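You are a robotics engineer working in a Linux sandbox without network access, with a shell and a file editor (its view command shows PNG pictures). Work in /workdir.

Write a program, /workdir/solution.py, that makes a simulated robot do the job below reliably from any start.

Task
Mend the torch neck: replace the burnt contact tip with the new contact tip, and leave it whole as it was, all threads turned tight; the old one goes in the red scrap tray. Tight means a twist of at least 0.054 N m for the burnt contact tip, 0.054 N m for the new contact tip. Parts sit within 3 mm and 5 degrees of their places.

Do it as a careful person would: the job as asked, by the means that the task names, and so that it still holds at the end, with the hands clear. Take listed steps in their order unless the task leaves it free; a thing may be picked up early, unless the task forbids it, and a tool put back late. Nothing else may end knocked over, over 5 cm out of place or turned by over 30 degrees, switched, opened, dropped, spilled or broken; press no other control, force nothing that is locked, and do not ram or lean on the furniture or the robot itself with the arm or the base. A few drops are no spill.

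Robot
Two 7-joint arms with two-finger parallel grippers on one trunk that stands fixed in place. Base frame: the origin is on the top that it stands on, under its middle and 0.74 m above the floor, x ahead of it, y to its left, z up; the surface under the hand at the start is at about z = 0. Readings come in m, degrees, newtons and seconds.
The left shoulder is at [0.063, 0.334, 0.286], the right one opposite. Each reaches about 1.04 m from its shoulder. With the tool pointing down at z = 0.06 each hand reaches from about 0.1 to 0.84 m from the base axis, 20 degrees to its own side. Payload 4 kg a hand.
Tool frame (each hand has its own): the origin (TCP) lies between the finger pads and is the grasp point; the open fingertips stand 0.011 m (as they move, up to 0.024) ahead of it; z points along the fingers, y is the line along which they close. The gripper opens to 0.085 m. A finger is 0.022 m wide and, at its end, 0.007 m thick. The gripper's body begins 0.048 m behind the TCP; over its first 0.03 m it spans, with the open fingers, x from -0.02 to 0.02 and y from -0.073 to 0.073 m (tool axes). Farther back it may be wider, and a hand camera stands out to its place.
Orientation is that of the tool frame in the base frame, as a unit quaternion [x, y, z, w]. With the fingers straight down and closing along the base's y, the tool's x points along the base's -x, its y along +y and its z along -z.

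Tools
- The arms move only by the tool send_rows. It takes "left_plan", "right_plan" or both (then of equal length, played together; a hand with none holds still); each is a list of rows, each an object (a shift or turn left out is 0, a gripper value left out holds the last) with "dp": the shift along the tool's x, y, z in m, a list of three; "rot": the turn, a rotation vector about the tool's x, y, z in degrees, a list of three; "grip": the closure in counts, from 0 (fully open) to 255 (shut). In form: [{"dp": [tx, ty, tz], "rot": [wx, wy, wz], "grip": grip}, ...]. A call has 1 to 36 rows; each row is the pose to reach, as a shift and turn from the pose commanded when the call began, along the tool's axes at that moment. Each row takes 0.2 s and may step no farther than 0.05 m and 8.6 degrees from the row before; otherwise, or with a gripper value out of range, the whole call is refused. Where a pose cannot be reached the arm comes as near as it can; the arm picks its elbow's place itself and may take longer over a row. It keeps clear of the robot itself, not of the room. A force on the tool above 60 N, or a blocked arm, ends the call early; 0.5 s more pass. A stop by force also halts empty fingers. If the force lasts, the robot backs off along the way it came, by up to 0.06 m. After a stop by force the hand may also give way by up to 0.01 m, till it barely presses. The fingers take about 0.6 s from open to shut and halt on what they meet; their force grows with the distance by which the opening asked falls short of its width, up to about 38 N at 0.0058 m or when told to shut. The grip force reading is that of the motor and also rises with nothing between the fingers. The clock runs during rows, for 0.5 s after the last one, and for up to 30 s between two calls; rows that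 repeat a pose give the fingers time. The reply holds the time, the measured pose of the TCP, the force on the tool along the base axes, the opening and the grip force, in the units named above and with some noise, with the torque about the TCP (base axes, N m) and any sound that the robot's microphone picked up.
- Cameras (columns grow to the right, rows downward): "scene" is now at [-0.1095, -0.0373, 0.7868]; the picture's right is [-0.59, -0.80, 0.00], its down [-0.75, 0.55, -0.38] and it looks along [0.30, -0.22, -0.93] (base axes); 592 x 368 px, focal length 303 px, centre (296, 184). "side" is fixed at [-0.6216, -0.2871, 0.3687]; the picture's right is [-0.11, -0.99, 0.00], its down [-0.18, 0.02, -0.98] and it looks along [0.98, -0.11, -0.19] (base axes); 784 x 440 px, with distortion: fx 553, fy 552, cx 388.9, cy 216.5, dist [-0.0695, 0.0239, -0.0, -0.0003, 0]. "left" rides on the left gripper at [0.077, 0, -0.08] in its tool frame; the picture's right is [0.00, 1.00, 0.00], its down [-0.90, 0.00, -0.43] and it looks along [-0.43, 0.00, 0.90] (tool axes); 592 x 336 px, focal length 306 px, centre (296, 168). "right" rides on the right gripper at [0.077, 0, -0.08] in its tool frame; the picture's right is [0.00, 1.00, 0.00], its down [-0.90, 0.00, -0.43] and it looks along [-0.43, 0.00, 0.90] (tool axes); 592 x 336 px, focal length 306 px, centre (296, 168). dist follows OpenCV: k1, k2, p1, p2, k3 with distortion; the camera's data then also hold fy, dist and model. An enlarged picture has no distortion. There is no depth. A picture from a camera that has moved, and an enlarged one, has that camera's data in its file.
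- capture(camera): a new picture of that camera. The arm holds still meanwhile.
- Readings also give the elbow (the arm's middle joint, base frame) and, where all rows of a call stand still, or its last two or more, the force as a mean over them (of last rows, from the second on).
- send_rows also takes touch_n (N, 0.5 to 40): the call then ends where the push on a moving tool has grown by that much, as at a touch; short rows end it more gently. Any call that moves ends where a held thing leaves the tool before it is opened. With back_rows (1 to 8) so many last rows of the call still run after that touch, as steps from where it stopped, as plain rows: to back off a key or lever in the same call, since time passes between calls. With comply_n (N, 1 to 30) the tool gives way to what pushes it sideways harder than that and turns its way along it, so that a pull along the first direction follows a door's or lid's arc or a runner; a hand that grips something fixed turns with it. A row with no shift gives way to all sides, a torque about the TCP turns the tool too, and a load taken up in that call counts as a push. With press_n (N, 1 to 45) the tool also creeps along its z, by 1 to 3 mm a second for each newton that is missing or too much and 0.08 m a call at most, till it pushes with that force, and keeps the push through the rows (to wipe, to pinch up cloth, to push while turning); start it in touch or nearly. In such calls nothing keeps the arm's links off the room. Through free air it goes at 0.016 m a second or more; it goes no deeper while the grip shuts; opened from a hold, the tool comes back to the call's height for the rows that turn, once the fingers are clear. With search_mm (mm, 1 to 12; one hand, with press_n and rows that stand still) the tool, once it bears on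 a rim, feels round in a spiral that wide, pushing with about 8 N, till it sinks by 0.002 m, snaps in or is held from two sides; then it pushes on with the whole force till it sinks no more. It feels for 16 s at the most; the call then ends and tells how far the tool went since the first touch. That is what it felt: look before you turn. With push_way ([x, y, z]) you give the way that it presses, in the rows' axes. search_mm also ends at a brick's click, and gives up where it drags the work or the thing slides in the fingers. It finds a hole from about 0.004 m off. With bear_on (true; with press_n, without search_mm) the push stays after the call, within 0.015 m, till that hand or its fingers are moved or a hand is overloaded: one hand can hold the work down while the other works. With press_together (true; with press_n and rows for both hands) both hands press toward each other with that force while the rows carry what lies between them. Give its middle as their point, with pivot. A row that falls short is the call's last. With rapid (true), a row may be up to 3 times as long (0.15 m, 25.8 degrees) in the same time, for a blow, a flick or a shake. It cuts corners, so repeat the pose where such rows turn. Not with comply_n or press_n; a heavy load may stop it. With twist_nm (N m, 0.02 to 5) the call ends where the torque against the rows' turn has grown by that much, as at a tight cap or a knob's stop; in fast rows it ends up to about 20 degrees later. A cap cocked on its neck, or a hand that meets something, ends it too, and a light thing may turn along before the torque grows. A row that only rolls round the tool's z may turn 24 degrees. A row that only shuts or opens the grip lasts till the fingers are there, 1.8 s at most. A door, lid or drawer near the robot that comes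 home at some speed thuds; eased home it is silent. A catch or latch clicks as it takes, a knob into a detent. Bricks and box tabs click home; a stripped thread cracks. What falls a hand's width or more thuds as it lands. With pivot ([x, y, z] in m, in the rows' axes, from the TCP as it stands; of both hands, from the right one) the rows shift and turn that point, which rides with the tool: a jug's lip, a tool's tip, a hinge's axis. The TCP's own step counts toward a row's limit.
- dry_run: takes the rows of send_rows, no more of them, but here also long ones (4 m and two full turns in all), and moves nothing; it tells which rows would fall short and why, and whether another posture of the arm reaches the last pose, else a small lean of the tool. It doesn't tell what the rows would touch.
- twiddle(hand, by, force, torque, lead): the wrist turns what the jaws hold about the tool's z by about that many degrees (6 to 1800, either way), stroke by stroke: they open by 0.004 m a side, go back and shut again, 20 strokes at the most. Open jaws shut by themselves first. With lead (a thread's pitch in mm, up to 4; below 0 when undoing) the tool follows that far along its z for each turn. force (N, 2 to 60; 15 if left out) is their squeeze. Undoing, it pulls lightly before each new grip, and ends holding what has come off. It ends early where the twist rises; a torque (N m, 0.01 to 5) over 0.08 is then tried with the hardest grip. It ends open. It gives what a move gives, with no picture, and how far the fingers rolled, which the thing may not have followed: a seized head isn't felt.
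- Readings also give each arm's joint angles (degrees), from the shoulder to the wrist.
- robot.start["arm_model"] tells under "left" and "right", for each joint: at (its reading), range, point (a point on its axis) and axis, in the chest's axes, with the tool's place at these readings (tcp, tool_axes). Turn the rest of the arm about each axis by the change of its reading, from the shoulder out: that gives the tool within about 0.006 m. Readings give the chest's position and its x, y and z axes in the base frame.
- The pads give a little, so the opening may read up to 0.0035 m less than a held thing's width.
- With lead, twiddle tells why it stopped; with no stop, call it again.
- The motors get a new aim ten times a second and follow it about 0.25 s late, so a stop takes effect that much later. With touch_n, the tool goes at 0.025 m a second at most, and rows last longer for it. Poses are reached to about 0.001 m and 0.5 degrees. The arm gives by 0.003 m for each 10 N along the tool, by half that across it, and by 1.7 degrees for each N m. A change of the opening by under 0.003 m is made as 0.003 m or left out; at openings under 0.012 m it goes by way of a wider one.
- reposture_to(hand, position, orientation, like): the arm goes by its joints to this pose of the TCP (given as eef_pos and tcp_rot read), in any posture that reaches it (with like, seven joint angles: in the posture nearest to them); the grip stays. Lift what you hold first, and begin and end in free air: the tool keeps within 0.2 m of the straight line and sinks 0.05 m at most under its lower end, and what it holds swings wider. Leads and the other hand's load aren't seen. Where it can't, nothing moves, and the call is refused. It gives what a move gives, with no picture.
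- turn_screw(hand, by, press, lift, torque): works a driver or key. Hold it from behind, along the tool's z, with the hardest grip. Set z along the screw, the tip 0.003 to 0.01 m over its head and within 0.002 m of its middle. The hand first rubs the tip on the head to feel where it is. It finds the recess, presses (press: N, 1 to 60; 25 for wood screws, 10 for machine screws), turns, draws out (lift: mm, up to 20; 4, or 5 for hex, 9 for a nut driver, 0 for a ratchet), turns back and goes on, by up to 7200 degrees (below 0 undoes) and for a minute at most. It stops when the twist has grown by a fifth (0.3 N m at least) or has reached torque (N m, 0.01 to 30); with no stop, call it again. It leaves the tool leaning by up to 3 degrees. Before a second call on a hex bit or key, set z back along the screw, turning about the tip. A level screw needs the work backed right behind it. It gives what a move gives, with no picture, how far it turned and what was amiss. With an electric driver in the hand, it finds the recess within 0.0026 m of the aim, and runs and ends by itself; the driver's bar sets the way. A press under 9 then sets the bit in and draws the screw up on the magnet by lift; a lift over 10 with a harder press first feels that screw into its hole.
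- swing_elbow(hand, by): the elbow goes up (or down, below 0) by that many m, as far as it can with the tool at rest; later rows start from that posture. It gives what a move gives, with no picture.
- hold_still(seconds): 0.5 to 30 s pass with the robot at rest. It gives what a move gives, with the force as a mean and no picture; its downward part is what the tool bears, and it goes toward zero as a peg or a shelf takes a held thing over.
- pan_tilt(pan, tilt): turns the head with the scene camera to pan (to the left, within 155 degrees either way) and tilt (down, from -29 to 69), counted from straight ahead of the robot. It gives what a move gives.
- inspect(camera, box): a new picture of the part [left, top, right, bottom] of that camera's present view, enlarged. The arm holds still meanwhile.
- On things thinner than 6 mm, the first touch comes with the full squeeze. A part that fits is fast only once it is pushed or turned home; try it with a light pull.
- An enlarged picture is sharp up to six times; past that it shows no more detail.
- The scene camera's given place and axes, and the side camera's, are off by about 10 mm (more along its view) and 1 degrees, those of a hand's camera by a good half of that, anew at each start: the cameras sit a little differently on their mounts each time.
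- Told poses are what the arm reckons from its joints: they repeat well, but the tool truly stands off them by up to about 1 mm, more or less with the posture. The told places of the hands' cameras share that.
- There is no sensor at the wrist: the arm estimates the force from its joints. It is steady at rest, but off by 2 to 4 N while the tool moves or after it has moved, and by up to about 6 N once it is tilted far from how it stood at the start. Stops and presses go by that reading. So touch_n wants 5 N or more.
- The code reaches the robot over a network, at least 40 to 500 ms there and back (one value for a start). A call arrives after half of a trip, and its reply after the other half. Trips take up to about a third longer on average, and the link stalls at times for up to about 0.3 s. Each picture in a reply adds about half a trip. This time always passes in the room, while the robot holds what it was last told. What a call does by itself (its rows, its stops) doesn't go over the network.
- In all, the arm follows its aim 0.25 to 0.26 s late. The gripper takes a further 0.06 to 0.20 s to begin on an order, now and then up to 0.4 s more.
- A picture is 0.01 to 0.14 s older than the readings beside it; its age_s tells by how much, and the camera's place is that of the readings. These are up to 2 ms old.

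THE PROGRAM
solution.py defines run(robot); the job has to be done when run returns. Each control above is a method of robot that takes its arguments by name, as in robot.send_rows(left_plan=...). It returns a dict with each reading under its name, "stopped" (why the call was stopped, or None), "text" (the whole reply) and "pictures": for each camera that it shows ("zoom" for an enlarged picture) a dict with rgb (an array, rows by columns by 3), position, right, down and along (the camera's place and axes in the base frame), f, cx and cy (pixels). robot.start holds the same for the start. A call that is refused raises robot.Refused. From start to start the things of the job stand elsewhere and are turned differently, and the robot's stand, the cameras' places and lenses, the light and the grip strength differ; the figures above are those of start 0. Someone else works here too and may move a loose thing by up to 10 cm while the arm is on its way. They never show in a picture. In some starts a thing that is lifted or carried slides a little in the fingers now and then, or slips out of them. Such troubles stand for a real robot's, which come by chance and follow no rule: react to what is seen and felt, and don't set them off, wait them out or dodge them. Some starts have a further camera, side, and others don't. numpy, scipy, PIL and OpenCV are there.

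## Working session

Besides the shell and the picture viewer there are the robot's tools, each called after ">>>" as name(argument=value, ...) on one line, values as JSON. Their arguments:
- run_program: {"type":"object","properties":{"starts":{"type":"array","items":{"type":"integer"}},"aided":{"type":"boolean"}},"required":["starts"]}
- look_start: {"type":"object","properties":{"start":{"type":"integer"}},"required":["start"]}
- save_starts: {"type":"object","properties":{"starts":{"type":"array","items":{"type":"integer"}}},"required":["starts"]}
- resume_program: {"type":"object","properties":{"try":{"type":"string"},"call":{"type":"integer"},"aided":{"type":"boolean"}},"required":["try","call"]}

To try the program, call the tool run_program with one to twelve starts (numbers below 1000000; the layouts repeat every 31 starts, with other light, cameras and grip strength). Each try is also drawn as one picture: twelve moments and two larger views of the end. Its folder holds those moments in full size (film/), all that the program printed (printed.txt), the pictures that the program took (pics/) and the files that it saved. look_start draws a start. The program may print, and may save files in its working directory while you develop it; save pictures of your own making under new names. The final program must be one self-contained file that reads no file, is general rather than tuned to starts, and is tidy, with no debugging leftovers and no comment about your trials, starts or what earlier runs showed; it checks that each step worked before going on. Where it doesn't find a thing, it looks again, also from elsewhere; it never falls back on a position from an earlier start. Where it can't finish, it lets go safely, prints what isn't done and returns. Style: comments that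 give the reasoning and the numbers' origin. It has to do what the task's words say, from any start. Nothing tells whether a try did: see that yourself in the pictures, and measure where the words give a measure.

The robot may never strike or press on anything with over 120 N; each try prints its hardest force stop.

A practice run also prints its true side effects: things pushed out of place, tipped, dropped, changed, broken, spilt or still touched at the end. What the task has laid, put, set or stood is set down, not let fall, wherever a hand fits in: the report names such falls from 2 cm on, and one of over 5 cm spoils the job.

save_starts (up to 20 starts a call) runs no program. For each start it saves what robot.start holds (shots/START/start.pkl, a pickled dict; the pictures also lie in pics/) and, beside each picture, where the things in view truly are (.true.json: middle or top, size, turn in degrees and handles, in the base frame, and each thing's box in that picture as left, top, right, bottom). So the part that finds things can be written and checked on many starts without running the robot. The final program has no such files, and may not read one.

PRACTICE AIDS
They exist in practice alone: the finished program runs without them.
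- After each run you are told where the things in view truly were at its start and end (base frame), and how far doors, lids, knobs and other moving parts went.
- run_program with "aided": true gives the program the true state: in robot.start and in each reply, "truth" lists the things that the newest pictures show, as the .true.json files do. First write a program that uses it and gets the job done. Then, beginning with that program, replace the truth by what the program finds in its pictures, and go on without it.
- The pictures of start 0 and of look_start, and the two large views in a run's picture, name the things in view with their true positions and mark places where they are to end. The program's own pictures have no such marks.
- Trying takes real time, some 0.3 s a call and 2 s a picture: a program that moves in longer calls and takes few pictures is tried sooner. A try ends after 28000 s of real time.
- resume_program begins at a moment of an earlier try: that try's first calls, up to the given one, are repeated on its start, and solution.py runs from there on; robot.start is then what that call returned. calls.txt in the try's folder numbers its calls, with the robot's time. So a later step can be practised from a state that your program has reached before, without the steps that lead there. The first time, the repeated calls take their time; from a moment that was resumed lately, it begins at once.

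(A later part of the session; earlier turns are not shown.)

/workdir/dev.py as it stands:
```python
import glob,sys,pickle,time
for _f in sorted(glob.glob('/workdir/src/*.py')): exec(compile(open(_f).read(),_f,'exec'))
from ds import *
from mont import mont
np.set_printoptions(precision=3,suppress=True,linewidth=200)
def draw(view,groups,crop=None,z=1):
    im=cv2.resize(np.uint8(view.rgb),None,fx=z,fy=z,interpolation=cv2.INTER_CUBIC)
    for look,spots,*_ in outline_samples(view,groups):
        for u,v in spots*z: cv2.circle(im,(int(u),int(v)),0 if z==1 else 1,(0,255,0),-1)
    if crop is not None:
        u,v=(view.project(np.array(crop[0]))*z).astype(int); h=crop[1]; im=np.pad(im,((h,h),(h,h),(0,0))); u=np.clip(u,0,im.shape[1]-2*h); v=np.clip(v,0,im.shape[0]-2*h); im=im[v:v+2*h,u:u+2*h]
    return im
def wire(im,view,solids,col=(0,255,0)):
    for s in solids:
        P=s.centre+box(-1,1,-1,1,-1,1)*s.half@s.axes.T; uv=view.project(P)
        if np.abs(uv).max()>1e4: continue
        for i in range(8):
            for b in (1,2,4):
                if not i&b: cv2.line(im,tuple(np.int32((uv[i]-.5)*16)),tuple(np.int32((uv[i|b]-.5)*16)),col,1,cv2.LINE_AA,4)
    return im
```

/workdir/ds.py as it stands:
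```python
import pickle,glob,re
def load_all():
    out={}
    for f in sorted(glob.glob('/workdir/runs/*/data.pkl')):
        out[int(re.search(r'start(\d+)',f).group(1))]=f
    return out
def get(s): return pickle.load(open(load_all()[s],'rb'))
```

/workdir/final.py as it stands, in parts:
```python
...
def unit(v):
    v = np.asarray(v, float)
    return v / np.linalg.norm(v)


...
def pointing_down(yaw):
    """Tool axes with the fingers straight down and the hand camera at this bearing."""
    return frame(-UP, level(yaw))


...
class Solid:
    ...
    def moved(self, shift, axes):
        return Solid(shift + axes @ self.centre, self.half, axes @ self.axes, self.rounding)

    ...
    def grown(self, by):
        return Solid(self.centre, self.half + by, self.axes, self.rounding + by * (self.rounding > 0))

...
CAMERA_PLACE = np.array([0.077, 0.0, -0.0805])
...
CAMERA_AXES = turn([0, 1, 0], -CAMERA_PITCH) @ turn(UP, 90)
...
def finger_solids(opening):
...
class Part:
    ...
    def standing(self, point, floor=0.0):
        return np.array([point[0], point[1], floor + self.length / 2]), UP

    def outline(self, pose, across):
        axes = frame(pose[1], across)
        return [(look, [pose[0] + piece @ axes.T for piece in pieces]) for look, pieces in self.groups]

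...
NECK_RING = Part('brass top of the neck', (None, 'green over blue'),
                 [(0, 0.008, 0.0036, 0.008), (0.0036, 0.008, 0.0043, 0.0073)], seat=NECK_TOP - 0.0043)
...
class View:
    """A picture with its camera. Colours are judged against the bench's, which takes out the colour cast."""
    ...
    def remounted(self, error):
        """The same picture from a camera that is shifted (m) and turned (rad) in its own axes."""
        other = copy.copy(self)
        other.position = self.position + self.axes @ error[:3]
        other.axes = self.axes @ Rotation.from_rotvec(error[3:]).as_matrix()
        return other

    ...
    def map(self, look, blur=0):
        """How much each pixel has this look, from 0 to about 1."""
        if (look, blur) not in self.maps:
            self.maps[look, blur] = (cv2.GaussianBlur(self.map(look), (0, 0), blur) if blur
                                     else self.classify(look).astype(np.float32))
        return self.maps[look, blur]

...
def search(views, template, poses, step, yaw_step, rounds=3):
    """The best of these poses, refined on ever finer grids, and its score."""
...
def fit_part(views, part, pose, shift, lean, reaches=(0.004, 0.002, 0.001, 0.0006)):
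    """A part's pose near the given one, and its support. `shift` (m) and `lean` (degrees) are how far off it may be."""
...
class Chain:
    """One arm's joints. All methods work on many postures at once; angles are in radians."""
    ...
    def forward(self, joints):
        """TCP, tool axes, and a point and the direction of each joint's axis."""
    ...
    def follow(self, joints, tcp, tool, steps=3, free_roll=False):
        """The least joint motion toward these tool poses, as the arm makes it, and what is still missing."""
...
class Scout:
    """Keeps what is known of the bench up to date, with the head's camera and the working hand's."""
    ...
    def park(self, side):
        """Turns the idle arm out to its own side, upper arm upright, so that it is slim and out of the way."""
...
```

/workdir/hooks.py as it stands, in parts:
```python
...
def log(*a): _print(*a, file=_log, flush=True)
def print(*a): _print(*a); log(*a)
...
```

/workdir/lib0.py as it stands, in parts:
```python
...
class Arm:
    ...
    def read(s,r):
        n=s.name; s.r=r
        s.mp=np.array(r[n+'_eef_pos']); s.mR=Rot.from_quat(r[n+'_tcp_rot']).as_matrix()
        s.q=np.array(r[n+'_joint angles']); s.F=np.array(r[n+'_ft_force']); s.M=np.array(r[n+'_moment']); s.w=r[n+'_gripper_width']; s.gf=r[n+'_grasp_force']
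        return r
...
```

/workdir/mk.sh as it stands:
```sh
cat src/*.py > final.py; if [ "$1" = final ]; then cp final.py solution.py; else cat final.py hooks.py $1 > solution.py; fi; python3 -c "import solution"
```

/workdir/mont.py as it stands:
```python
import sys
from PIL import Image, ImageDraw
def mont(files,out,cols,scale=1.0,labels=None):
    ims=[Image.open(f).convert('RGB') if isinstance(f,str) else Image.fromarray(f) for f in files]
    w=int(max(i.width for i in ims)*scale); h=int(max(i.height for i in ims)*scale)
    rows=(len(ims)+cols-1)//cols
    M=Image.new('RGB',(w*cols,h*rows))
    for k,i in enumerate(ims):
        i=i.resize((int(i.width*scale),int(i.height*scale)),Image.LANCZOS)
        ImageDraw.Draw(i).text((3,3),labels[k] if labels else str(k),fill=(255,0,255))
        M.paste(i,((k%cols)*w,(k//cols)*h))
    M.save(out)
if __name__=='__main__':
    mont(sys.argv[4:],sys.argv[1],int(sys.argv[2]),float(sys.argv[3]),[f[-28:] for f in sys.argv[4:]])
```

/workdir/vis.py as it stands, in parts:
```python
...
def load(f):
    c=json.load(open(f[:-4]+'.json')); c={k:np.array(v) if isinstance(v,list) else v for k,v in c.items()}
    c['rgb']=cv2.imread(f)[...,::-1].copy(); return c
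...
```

>>> run_program(starts=[95], aided=true)

```text
start 95: the program ran to its end; ended at 76 s after 21 calls; force stops 0; side effects: none; picture: runs/026_start95/film.png
truly, at the start (base frame, m): new contact tip middle [0.075, -0.241, 0.008], turned -145.0 degrees; torch nozzle middle [0.025, -0.18, 0.103], turned -45.0 degrees; scrap top [0.311, -0.32, 0.004], turned -45.0 degrees; leaflet middle [0.32, 0.0, 0.133], turned -29.0 degrees; red scrap tray middle [0.311, -0.32, 0.013], turned -45.0 degrees
truly, at the end (base frame, m): new contact tip middle [0.075, -0.241, 0.008], turned -145.0 degrees; torch nozzle middle [0.025, -0.18, 0.103], turned -45.0 degrees; scrap top [0.311, -0.32, 0.004], turned -45.0 degrees; star knob middle [-0.194, 0.138, 0.016], turned -45.0 degrees; clamp bar middle [-0.248, 0.191, 0.007], turned -47.0 degrees
above torch dt 3.2 dq [-0.4  0.1 -0.9 -0.1  0.7  0.1 -0.7] dp [-0.5  0.  -0.3] ang 0.33 [ 0.024 -0.162  0.295] None []
spin 300 dt 15.8 dq [ 1.3 -0.2  1.8  0.4 -0.6 -0.3  0.7] dp [-0.4  0.6 -0.3] ang 0.32 [ 0.024 -0.162  0.295] None []
spin 10 dt 1.4 dq [-0.1 -0.1 -0.3  0.3  0.2 -0.3 -0.4] dp [-0.4  0.4 -0.3] ang 0.28 [ 0.024 -0.162  0.295] None []
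elbow dt 2.0 dq [ 1.1 -0.2  1.8 -0.1 -0.8  0.   0.8] dp [-0.2 -0.1 -0. ] ang 0.21 [-0.002 -0.168  0.288] None []
lower dt 10.1 dq [-1.5  0.2 -2.3 -0.2  1.2  0.1 -1.1] dp [-0.3 -0.2 -0.4] ang 0.21 [ 0.023 -0.18   0.191] None []
spin120 dt 6.9 dq [-3.5  0.3 -5.5 -0.2  3.1  0.1 -2.4] dp [ 0.6 -0.4  0.3] ang 0.18 [ 0.023 -0.18   0.191] None []
spin to 173 dt 1.2 dq [-1.8  0.1 -2.7 -0.2  1.4  0.1 -1.1] dp [-0.1  0.1  0. ] ang 0.25 [ 0.023 -0.18   0.191] None []
back dt 7.2 dq [-1.2  0.1 -2.   0.   1.4 -0.1 -1.3] dp [ 0.4  0.2 -0.5] ang 0.22 [ 0.023 -0.18   0.191] None []
toward shoulder dt 5.2 dq [-0.5  0.  -0.7  0.   0.1 -0.1 -0.2] dp [-0.2  0.  -0.1] ang 0.33 [ 0.023 -0.181  0.191] None []
back dt 5.2 dq [-1.7  0.1 -2.9  0.   1.9 -0.1 -1.7] dp [-0.4  0.1 -0.5] ang 0.12 [ 0.023 -0.18   0.191] None []
out dt 1.5 dq [-0.2 -0.1 -0.2  0.  -0.1  0.   0. ] dp [0.3 0.3 0.4] ang 0.11 [ 0.145 -0.161  0.167] None []
low dt 1.6 dq [-0.7  0.1 -1.  -0.1  1.   0.2 -0.7] dp [ 0.4  0.  -0.1] ang 0.11 [ 0.146 -0.168  0.058] None []
lower dt 1.0 dq [-0.7  0.1 -1.1 -0.1  1.2  0.1 -1. ] dp [-0.3 -0.5 -0.1] ang 0.03 [ 0.146 -0.166  0.037] None []
out dt 1.8 dq [-1.7  0.  -2.8 -0.1  1.7  0.  -1.5] dp [-0.2 -0.1  0.6] ang 0.11 [ 0.145 -0.161  0.167] None []
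to pole 96 dt 1.9 dq [-1.8  0.1 -3.  -0.1  1.2  0.  -1.1] dp [-0.3  0.1  0.2] ang 0.16 [ 0.007 -0.16   0.295] None []
to pole 99 dt 1.2 dq [-2.6  0.2 -4.3 -0.2  2.   0.1 -1.8] dp [-0.6  0.1  0.4] ang 0.07 [-0.019 -0.157  0.295] None []
to pole 102 dt 1.0 dq [-1.8  0.2 -3.1 -0.2  1.4  0.1 -1.3] dp [-0.5 -0.2  0.3] ang 0.1 [-0.044 -0.152  0.295] None []
to pole 105 dt 1.0 dq [-2.8  0.2 -4.6 -0.1  2.   0.  -1.7] dp [-0.6  0.5 -0.1] ang 0.11 [-0.069 -0.146  0.295] None []
to pole 108 dt 1.0 dq [-1.7  0.1 -2.7 -0.2  1.1  0.1 -1.1] dp [-0.8 -0.1 -0.1] ang 0.23 [-0.094 -0.139  0.295] None []
to pole 111 dt 1.1 dq [-2.4  0.2 -4.1 -0.1  2.   0.  -1.6] dp [-0.3 -0.  -0.4] ang 0.17 [-0.118 -0.13   0.295] None []
```

View /workdir/runs/026_start95/film.png

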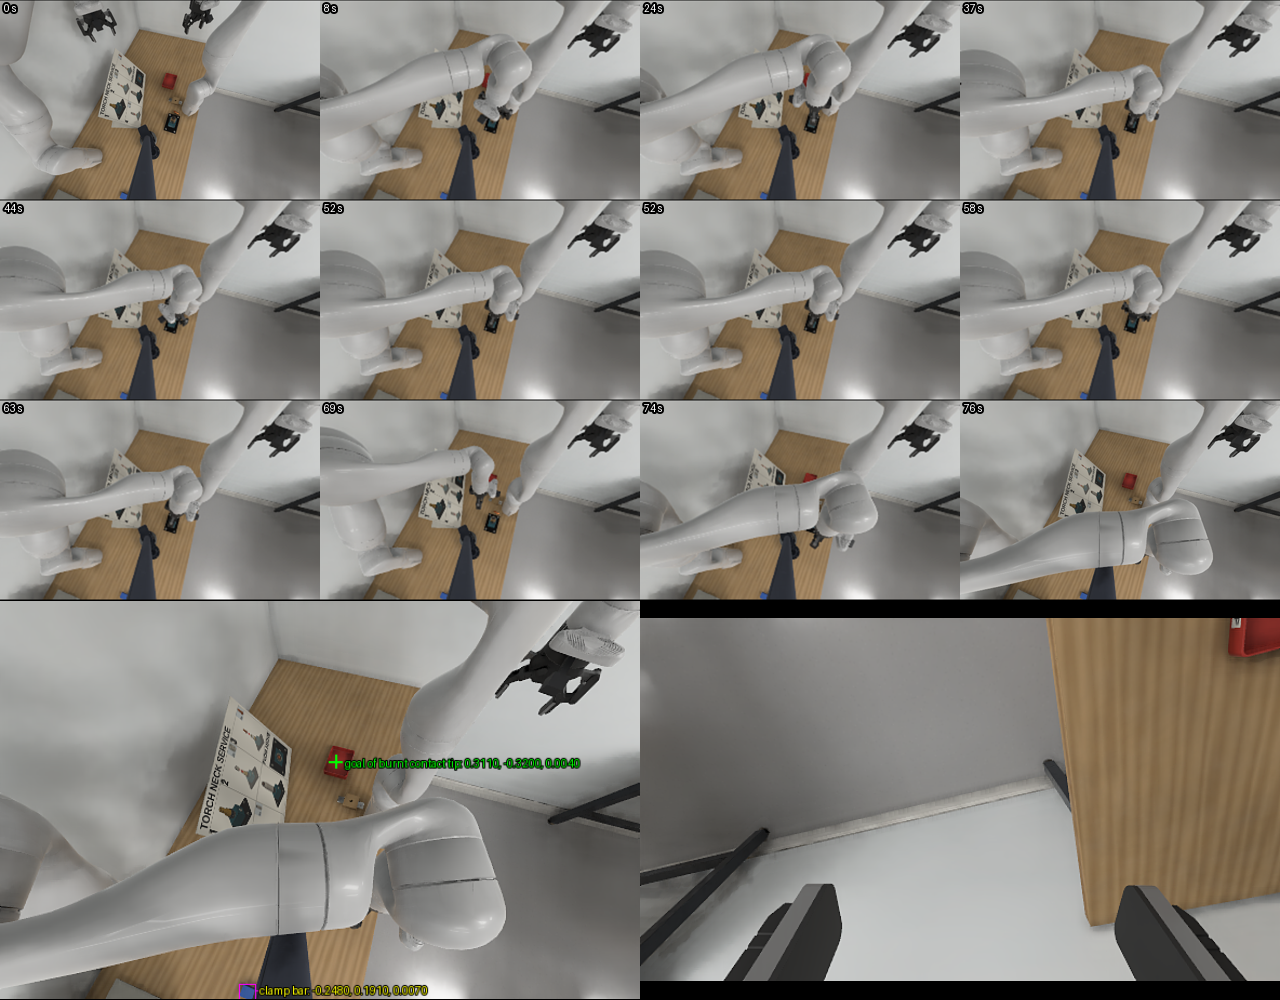

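```bash
cd /workdir && cat runs/026_start95/calls.txt | cut -c1-200; ls runs/026_start95/film
```

```text
1 4.6 s reposture_to
2 7.8 s reposture_to
3 23.6 s reposture_to
4 25.0 s reposture_to
5 27.0 s reposture_to
6 37.1 s reposture_to
7 44.0 s reposture_to
8 45.2 s reposture_to
9 52.4 s reposture_to
10 57.6 s reposture_to
11 62.8 s reposture_to
12 64.3 s reposture_to
13 65.9 s reposture_to
14 66.9 s reposture_to
15 68.7 s reposture_to
16 70.6 s reposture_to
17 71.8 s reposture_to
18 72.8 s reposture_to
19 73.8 s reposture_to
20 74.8 s reposture_to
21 75.9 s reposture_to
00_0s.png
01_8s.png
02_24s.png
03_37s.png
04_44s.png
05_52s.png
06_52s.png
07_58s.png
08_63s.png
09_69s.png
10_74s.png
11_76s.png
```

```bash
cd /workdir && cat > x1.py <<'EOF'

def run(robot):
    K=Chain(robot.start,'left'); t=[robot.start['time_s']]; cur=[np.array(robot.start['left_joint angles'])]
    def ik(p,yaw,q0,tool=None):
        q=np.radians([q0]); tool=pointing_down(yaw) if tool is None else tool
        q,m=K.follow(q,np.array([p]),tool[None],30); return np.degrees(q[0])
    def rep(q,tag):
        tcp,tool,_,_=K.forward(np.radians(q))
        try: r=robot.reposture_to(hand='left',position=list(tcp[0]),orientation=list(Rotation.from_matrix(tool[0]).as_quat()),like=list(map(float,q)))
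        except robot.Refused as e: _print(tag,q.round(),'REFUSED',e); return
        R=Rotation.from_quat(r['left_tcp_rot']).as_matrix()
        _print(tag,q.round(),'dt',round(r['time_s']-t[0],1),'exp',round(np.abs(q-cur[0]).max()/20+.85,1),'dq',(np.array(r['left_joint angles'])-q).round(1),'dp',((r['left_eef_pos']-tcp[0])*1e3).round(1),tcp[0].round(3),r['stopped'],[l for l in r['text'].split('\n') if not l.startswith(('left_','right_','chest','head','time_s','left joints','right joints'))]); t[0]=r['time_s']; cur[0]=np.array(r['left_joint angles'])
    r=Scout(robot).park('right'); t[0]=r['time_s']
    base=[94,26,0,75,0,79,70.]
    rep(ik([.025,-.18,.29],200,base),'above')
    for y in (-.19,-.2,-.21,-.22):
        q=ik([.03,y,.2],200,base); rep(q,f'y{y} start')
        q2=q.copy(); q2[6]-=165; rep(q2,'  spin past')
        rep(q,'  back')
        q2[6]=q[6]-84; rep(q2,'  facing')
        rep(q,'  back')
    rep(ik([.025,-.18,.29],200,base),'above')
    for q0 in ([103,28,15,75,-10,79,70],[110,30,30,75,-19,79,70],[116,33,45,75,-28,79,70],[122,40,60,75,-35,79,70]):
        rep(ik([.025,-.18,.19],200,q0),'elbow to pole')
    rep(ik([.025,-.18,.29],200,base),'above')
    for x in (-.05,-.08,-.11,-.14):
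        rep(ik([x,-.16,.25],200,base),f'x {x}')
        rep(ik([x,-.16,.12],200,base),f'x {x} low') if x<-.09 else 0
        rep(ik([x,-.16,.25],200,base),f'x {x}') if x<-.09 else 0
EOF
sh mk.sh x1.py
```

```text
(no output)
```

>>> run_program(starts=[95], aided=true)

```text
start 95: the program ran to its end; ended at 66 s after 36 calls; force stops 0; side effects: none; picture: runs/027_start95/film.png
truly, at the start (base frame, m): new contact tip middle [0.075, -0.241, 0.008], turned -145.0 degrees; torch nozzle middle [0.025, -0.18, 0.103], turned -45.0 degrees; scrap top [0.311, -0.32, 0.004], turned -45.0 degrees; leaflet middle [0.32, 0.0, 0.133], turned -29.0 degrees; red scrap tray middle [0.311, -0.32, 0.013], turned -45.0 degrees
truly, at the end (base frame, m): new contact tip middle [0.075, -0.241, 0.008], turned -145.0 degrees; torch nozzle middle [0.025, -0.18, 0.103], turned -45.0 degrees; scrap top [0.311, -0.32, 0.004], turned -45.0 degrees; star knob middle [-0.194, 0.138, 0.016], turned -45.0 degrees; clamp bar middle [-0.248, 0.191, 0.007], turned -47.0 degrees
ed
  back [94. 36.  1. 75. -1. 68. 67.] REFUSED it found no way there; nothing moved
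  facing [ 94.  36.   1.  75.  -1.  68. -17.] REFUSED it found no way there; nothing moved
  back [94. 36.  1. 75. -1. 68. 67.] REFUSED it found no way there; nothing moved
y-0.22 start [94. 37.  1. 73. -1. 70. 68.] REFUSED it found no way there; nothing moved
  spin past [ 94.  37.   1.  73.  -1.  70. -97.] REFUSED it found no way there; nothing moved
  back [94. 37.  1. 73. -1. 70. 68.] REFUSED it found no way there; nothing moved
  facing [ 94.  37.   1.  73.  -1.  70. -16.] REFUSED it found no way there; nothing moved
  back [94. 37.  1. 73. -1. 70. 68.] REFUSED it found no way there; nothing moved
above [94. 29.  1. 72. -0. 80. 67.] dt 3.3 exp 1.5 dq [-1.3 -0.1 -2.3  0.1  1.  -0.2 -0.9] dp [0.1 0.4 0.1] [ 0.025 -0.18   0.29 ] None []
elbow to pole [103.  33.  15.  84.  -9.  64.  74.] dt 1.7 exp 1.7 dq [-0.4 -0.  -0.4  0.   0.1 -0.1 -0.2] dp [ 0.1 -0.2 -0.6] [ 0.025 -0.18   0.19 ] None []
elbow to pole [110.  34.  28.  84. -17.  66.  80.] dt 1.3 exp 1.5 dq [-2.9 -0.7 -4.8  0.1  2.8 -0.8 -2.4] dp [ 0.5  0.6 -0.4] [ 0.025 -0.18   0.19 ] None []
elbow to pole [117.  37.  40.  84. -25.  68.  87.] dt 1.4 exp 1.7 dq [-2.7 -1.1 -5.1  0.   3.1 -1.2 -2.6] dp [ 0.1  0.5 -0.1] [ 0.025 -0.18   0.19 ] None []
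elbow to pole [123.  40.  52.  85. -33.  71.  93.] REFUSED it found no way there; nothing moved
above [94. 29.  1. 72. -0. 80. 67.] dt 2.8 exp 2.6 dq [-1.2  0.1 -2.2 -0.3  1.1  0.2 -0.7] dp [ 0.3 -0.2  0.6] [ 0.025 -0.18   0.29 ] None []
x -0.05 [102.  29.  -0.  79.   0.  72.  57.] dt 1.4 exp 1.3 dq [-1.6  0.2 -2.8 -0.3  1.5  0.2 -1.2] dp [-0.3  0.1 -0.1] [-0.05 -0.16  0.25] None []
x -0.08 [105.  30.  -1.  77.   0.  73.  54.] dt 1.2 exp 1.1 dq [-1.9  0.2 -3.2 -0.2  1.6  0.2 -1.2] dp [-0.4  0.3 -0.4] [-0.08 -0.16  0.25] None []
x -0.11 [108.  31.  -1.  75.   1.  74.  51.] dt 1.0 exp 1.1 dq [-2.   0.2 -3.4 -0.3  1.8  0.2 -1.3] dp [-0.3  0.2 -0. ] [-0.11 -0.16  0.25] None []
x -0.11 low [109.  39.  -1.  87.   0.  54.  51.] REFUSED it found no way there; nothing moved
x -0.11 [108.  31.  -1.  75.   1.  74.  51.] dt 1.1 exp 1.0 dq [-2.1  0.2 -3.4 -0.2  1.8  0.1 -1.3] dp [0.1 0.2 0.1] [-0.11 -0.16  0.25] None []
x -0.14 [111.  32.  -1.  73.   1.  75.  47.] REFUSED it found no way there; nothing moved
x -0.14 low [112.  40.  -1.  85.   1.  55.  47.] REFUSED it found no way there; nothing moved
x -0.14 [111.  32.  -1.  73.   1.  75.  47.] REFUSED it found no way there; nothing moved
```

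```bash
cd /workdir && cut -c1-200 runs/027_start95/printed.txt | head -16
```

```text
above [94. 29.  1. 72. -0. 80. 67.] dt 4.6 exp 4.5 dq [-1.7  0.1 -3.  -0.2  1.5  0.2 -1. ] dp [-0.1  0.4 -0. ] [ 0.025 -0.18   0.29 ] None []
y-0.19 start [94. 34.  1. 80. -1. 66. 67.] dt 1.5 exp 1.5 dq [-2.4  0.2 -4.  -0.3  2.4  0.2 -1.7] dp [ 0.3  0.2 -0.2] [ 0.03 -0.19  0.2 ] None []
  spin past [ 94.  34.   1.  80.  -1.  66. -98.] dt 9.1 exp 9.0 dq [ 0.5 -0.   1.1  0.  -1.1 -0.   1.1] dp [-0.1  0.3 -0.3] [ 0.03 -0.19  0.2 ] None []
  back [94. 34.  1. 80. -1. 66. 67.] dt 9.1 exp 9.0 dq [-1.8  0.2 -2.9 -0.4  1.7  0.3 -1.4] dp [ 0.3 -0.2  0.1] [ 0.03 -0.19  0.2 ] None []
  facing [ 94.  34.   1.  80.  -1.  66. -17.] REFUSED it found no way there; nothing moved
  back [94. 34.  1. 80. -1. 66. 67.] dt 1.1 exp 1.0 dq [-1.8  0.2 -2.9 -0.3  1.7  0.2 -1.4] dp [ 0.4  0.1 -0.2] [ 0.03 -0.19  0.2 ] None []
y-0.2 start [94. 35.  1. 78. -1. 67. 67.] dt 0.9 exp 1.0 dq [-1.8  0.2 -3.  -0.2  1.7  0.2 -1.5] dp [-0.3  0.5  0.2] [ 0.03 -0.2   0.2 ] None []
  spin past [ 94.  35.   1.  78.  -1.  67. -98.] dt 9.1 exp 9.0 dq [ 0.4  0.   0.9 -0.  -0.6  0.1  0.5] dp [-0.1  0.4 -0. ] [ 0.03 -0.2   0.2 ] None []
  back [94. 35.  1. 78. -1. 67. 67.] dt 9.1 exp 9.1 dq [-1.7 -0.1 -2.8  0.2  1.7 -0.3 -1.4] dp [0.4 0.4 0.1] [ 0.03 -0.2   0.2 ] None []
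  facing [ 94.  35.   1.  78.  -1.  67. -17.] REFUSED it found no way there; nothing moved
  back [94. 35.  1. 78. -1. 67. 67.] dt 1.1 exp 1.0 dq [-1.7 -0.1 -2.8  0.2  1.6 -0.3 -1.4] dp [0.3 0.4 0.2] [ 0.03 -0.2   0.2 ] None []
y-0.21 start [94. 36.  1. 75. -1. 68. 67.] REFUSED it found no way there; nothing moved
  spin past [ 94.  36.   1.  75.  -1.  68. -98.] REFUSED it found no way there; nothing moved
  back [94. 36.  1. 75. -1. 68. 67.] REFUSED it found no way there; nothing moved
  facing [ 94.  36.   1.  75.  -1.  68. -17.] REFUSED it found no way there; nothing moved
  back [94. 36.  1. 75. -1. 68. 67.] REFUSED it found no way there; nothing moved
```

```bash
cd /workdir && cat > rv.py <<'EOF'
from dev import *
def views_of(D):
    return pickle.load(open(D+'/views.pkl','rb'))
def mkview(e):
    p=dict(e['picture']); p['rgb']=cv2.imdecode(p['rgb'],1)
    v=View(p,e['tint']); tool=v.axes@CAMERA_AXES.T; v.position=e['tcp']+tool@CAMERA_PLACE
    v.screens=[s.moved(e['tcp'],tool).grown(.0005) for s in finger_solids(e['width'])]
    return v.remounted(e['error'])
EOF
cat > t21.py <<'EOF'
from rv import *
ims=[]
for s in (62,64,65):
    D=f'runs/025_start{s}'; L=open(D+'/log.txt').read(); V=views_of(D)
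    n=int(re.findall(r'> neck_offset\n\s+\[(\d+)\]',L)[-1]); cl=np.array(re.search(r"'clamp', array\(\[([^\]]*)",L).group(1).split(','),float)
    i=[k for k,e in enumerate(V) if e['n']==n][0]; v=mkview(V[i]); ex=NECK_RING.standing(cl,NECK_RING.seat)
    print(s,n,v.position,unit(ex[0]-v.position),np.linalg.norm(ex[0]-v.position))
    pose,sup=fit_part([v],NECK_RING,ex,.002,.1,(0.003, 0.0015, 0.0008, 0.0005)); print(pose[0]-ex[0],sup)
    ims+=[draw(v,NECK_RING.outline(ex,np.array([1.,0,0]))),draw(v,NECK_RING.outline(pose,np.array([1.,0,0]))),np.uint8(mkview(V[i+1]).rgb)]
mont(ims,'v/a.png',3,.8)
EOF
python t21.py
```

```text
62 156 [ 0.151 -0.179  0.144] [-0.953 -0.018 -0.302] 0.13296010911572026
[0.    0.001 0.001] 0.956989247311828
64 297 [ 0.157 -0.233  0.149] [-0.886  0.353 -0.3  ] 0.14917438657061488
[-0.001  0.001 -0.   ] 0.5957446808510638
65 291 [ 0.13  -0.087  0.148] [-0.715 -0.631 -0.3  ] 0.14662514298306484
[-0.002 -0.002 -0.001] 0.8043478260869565
```

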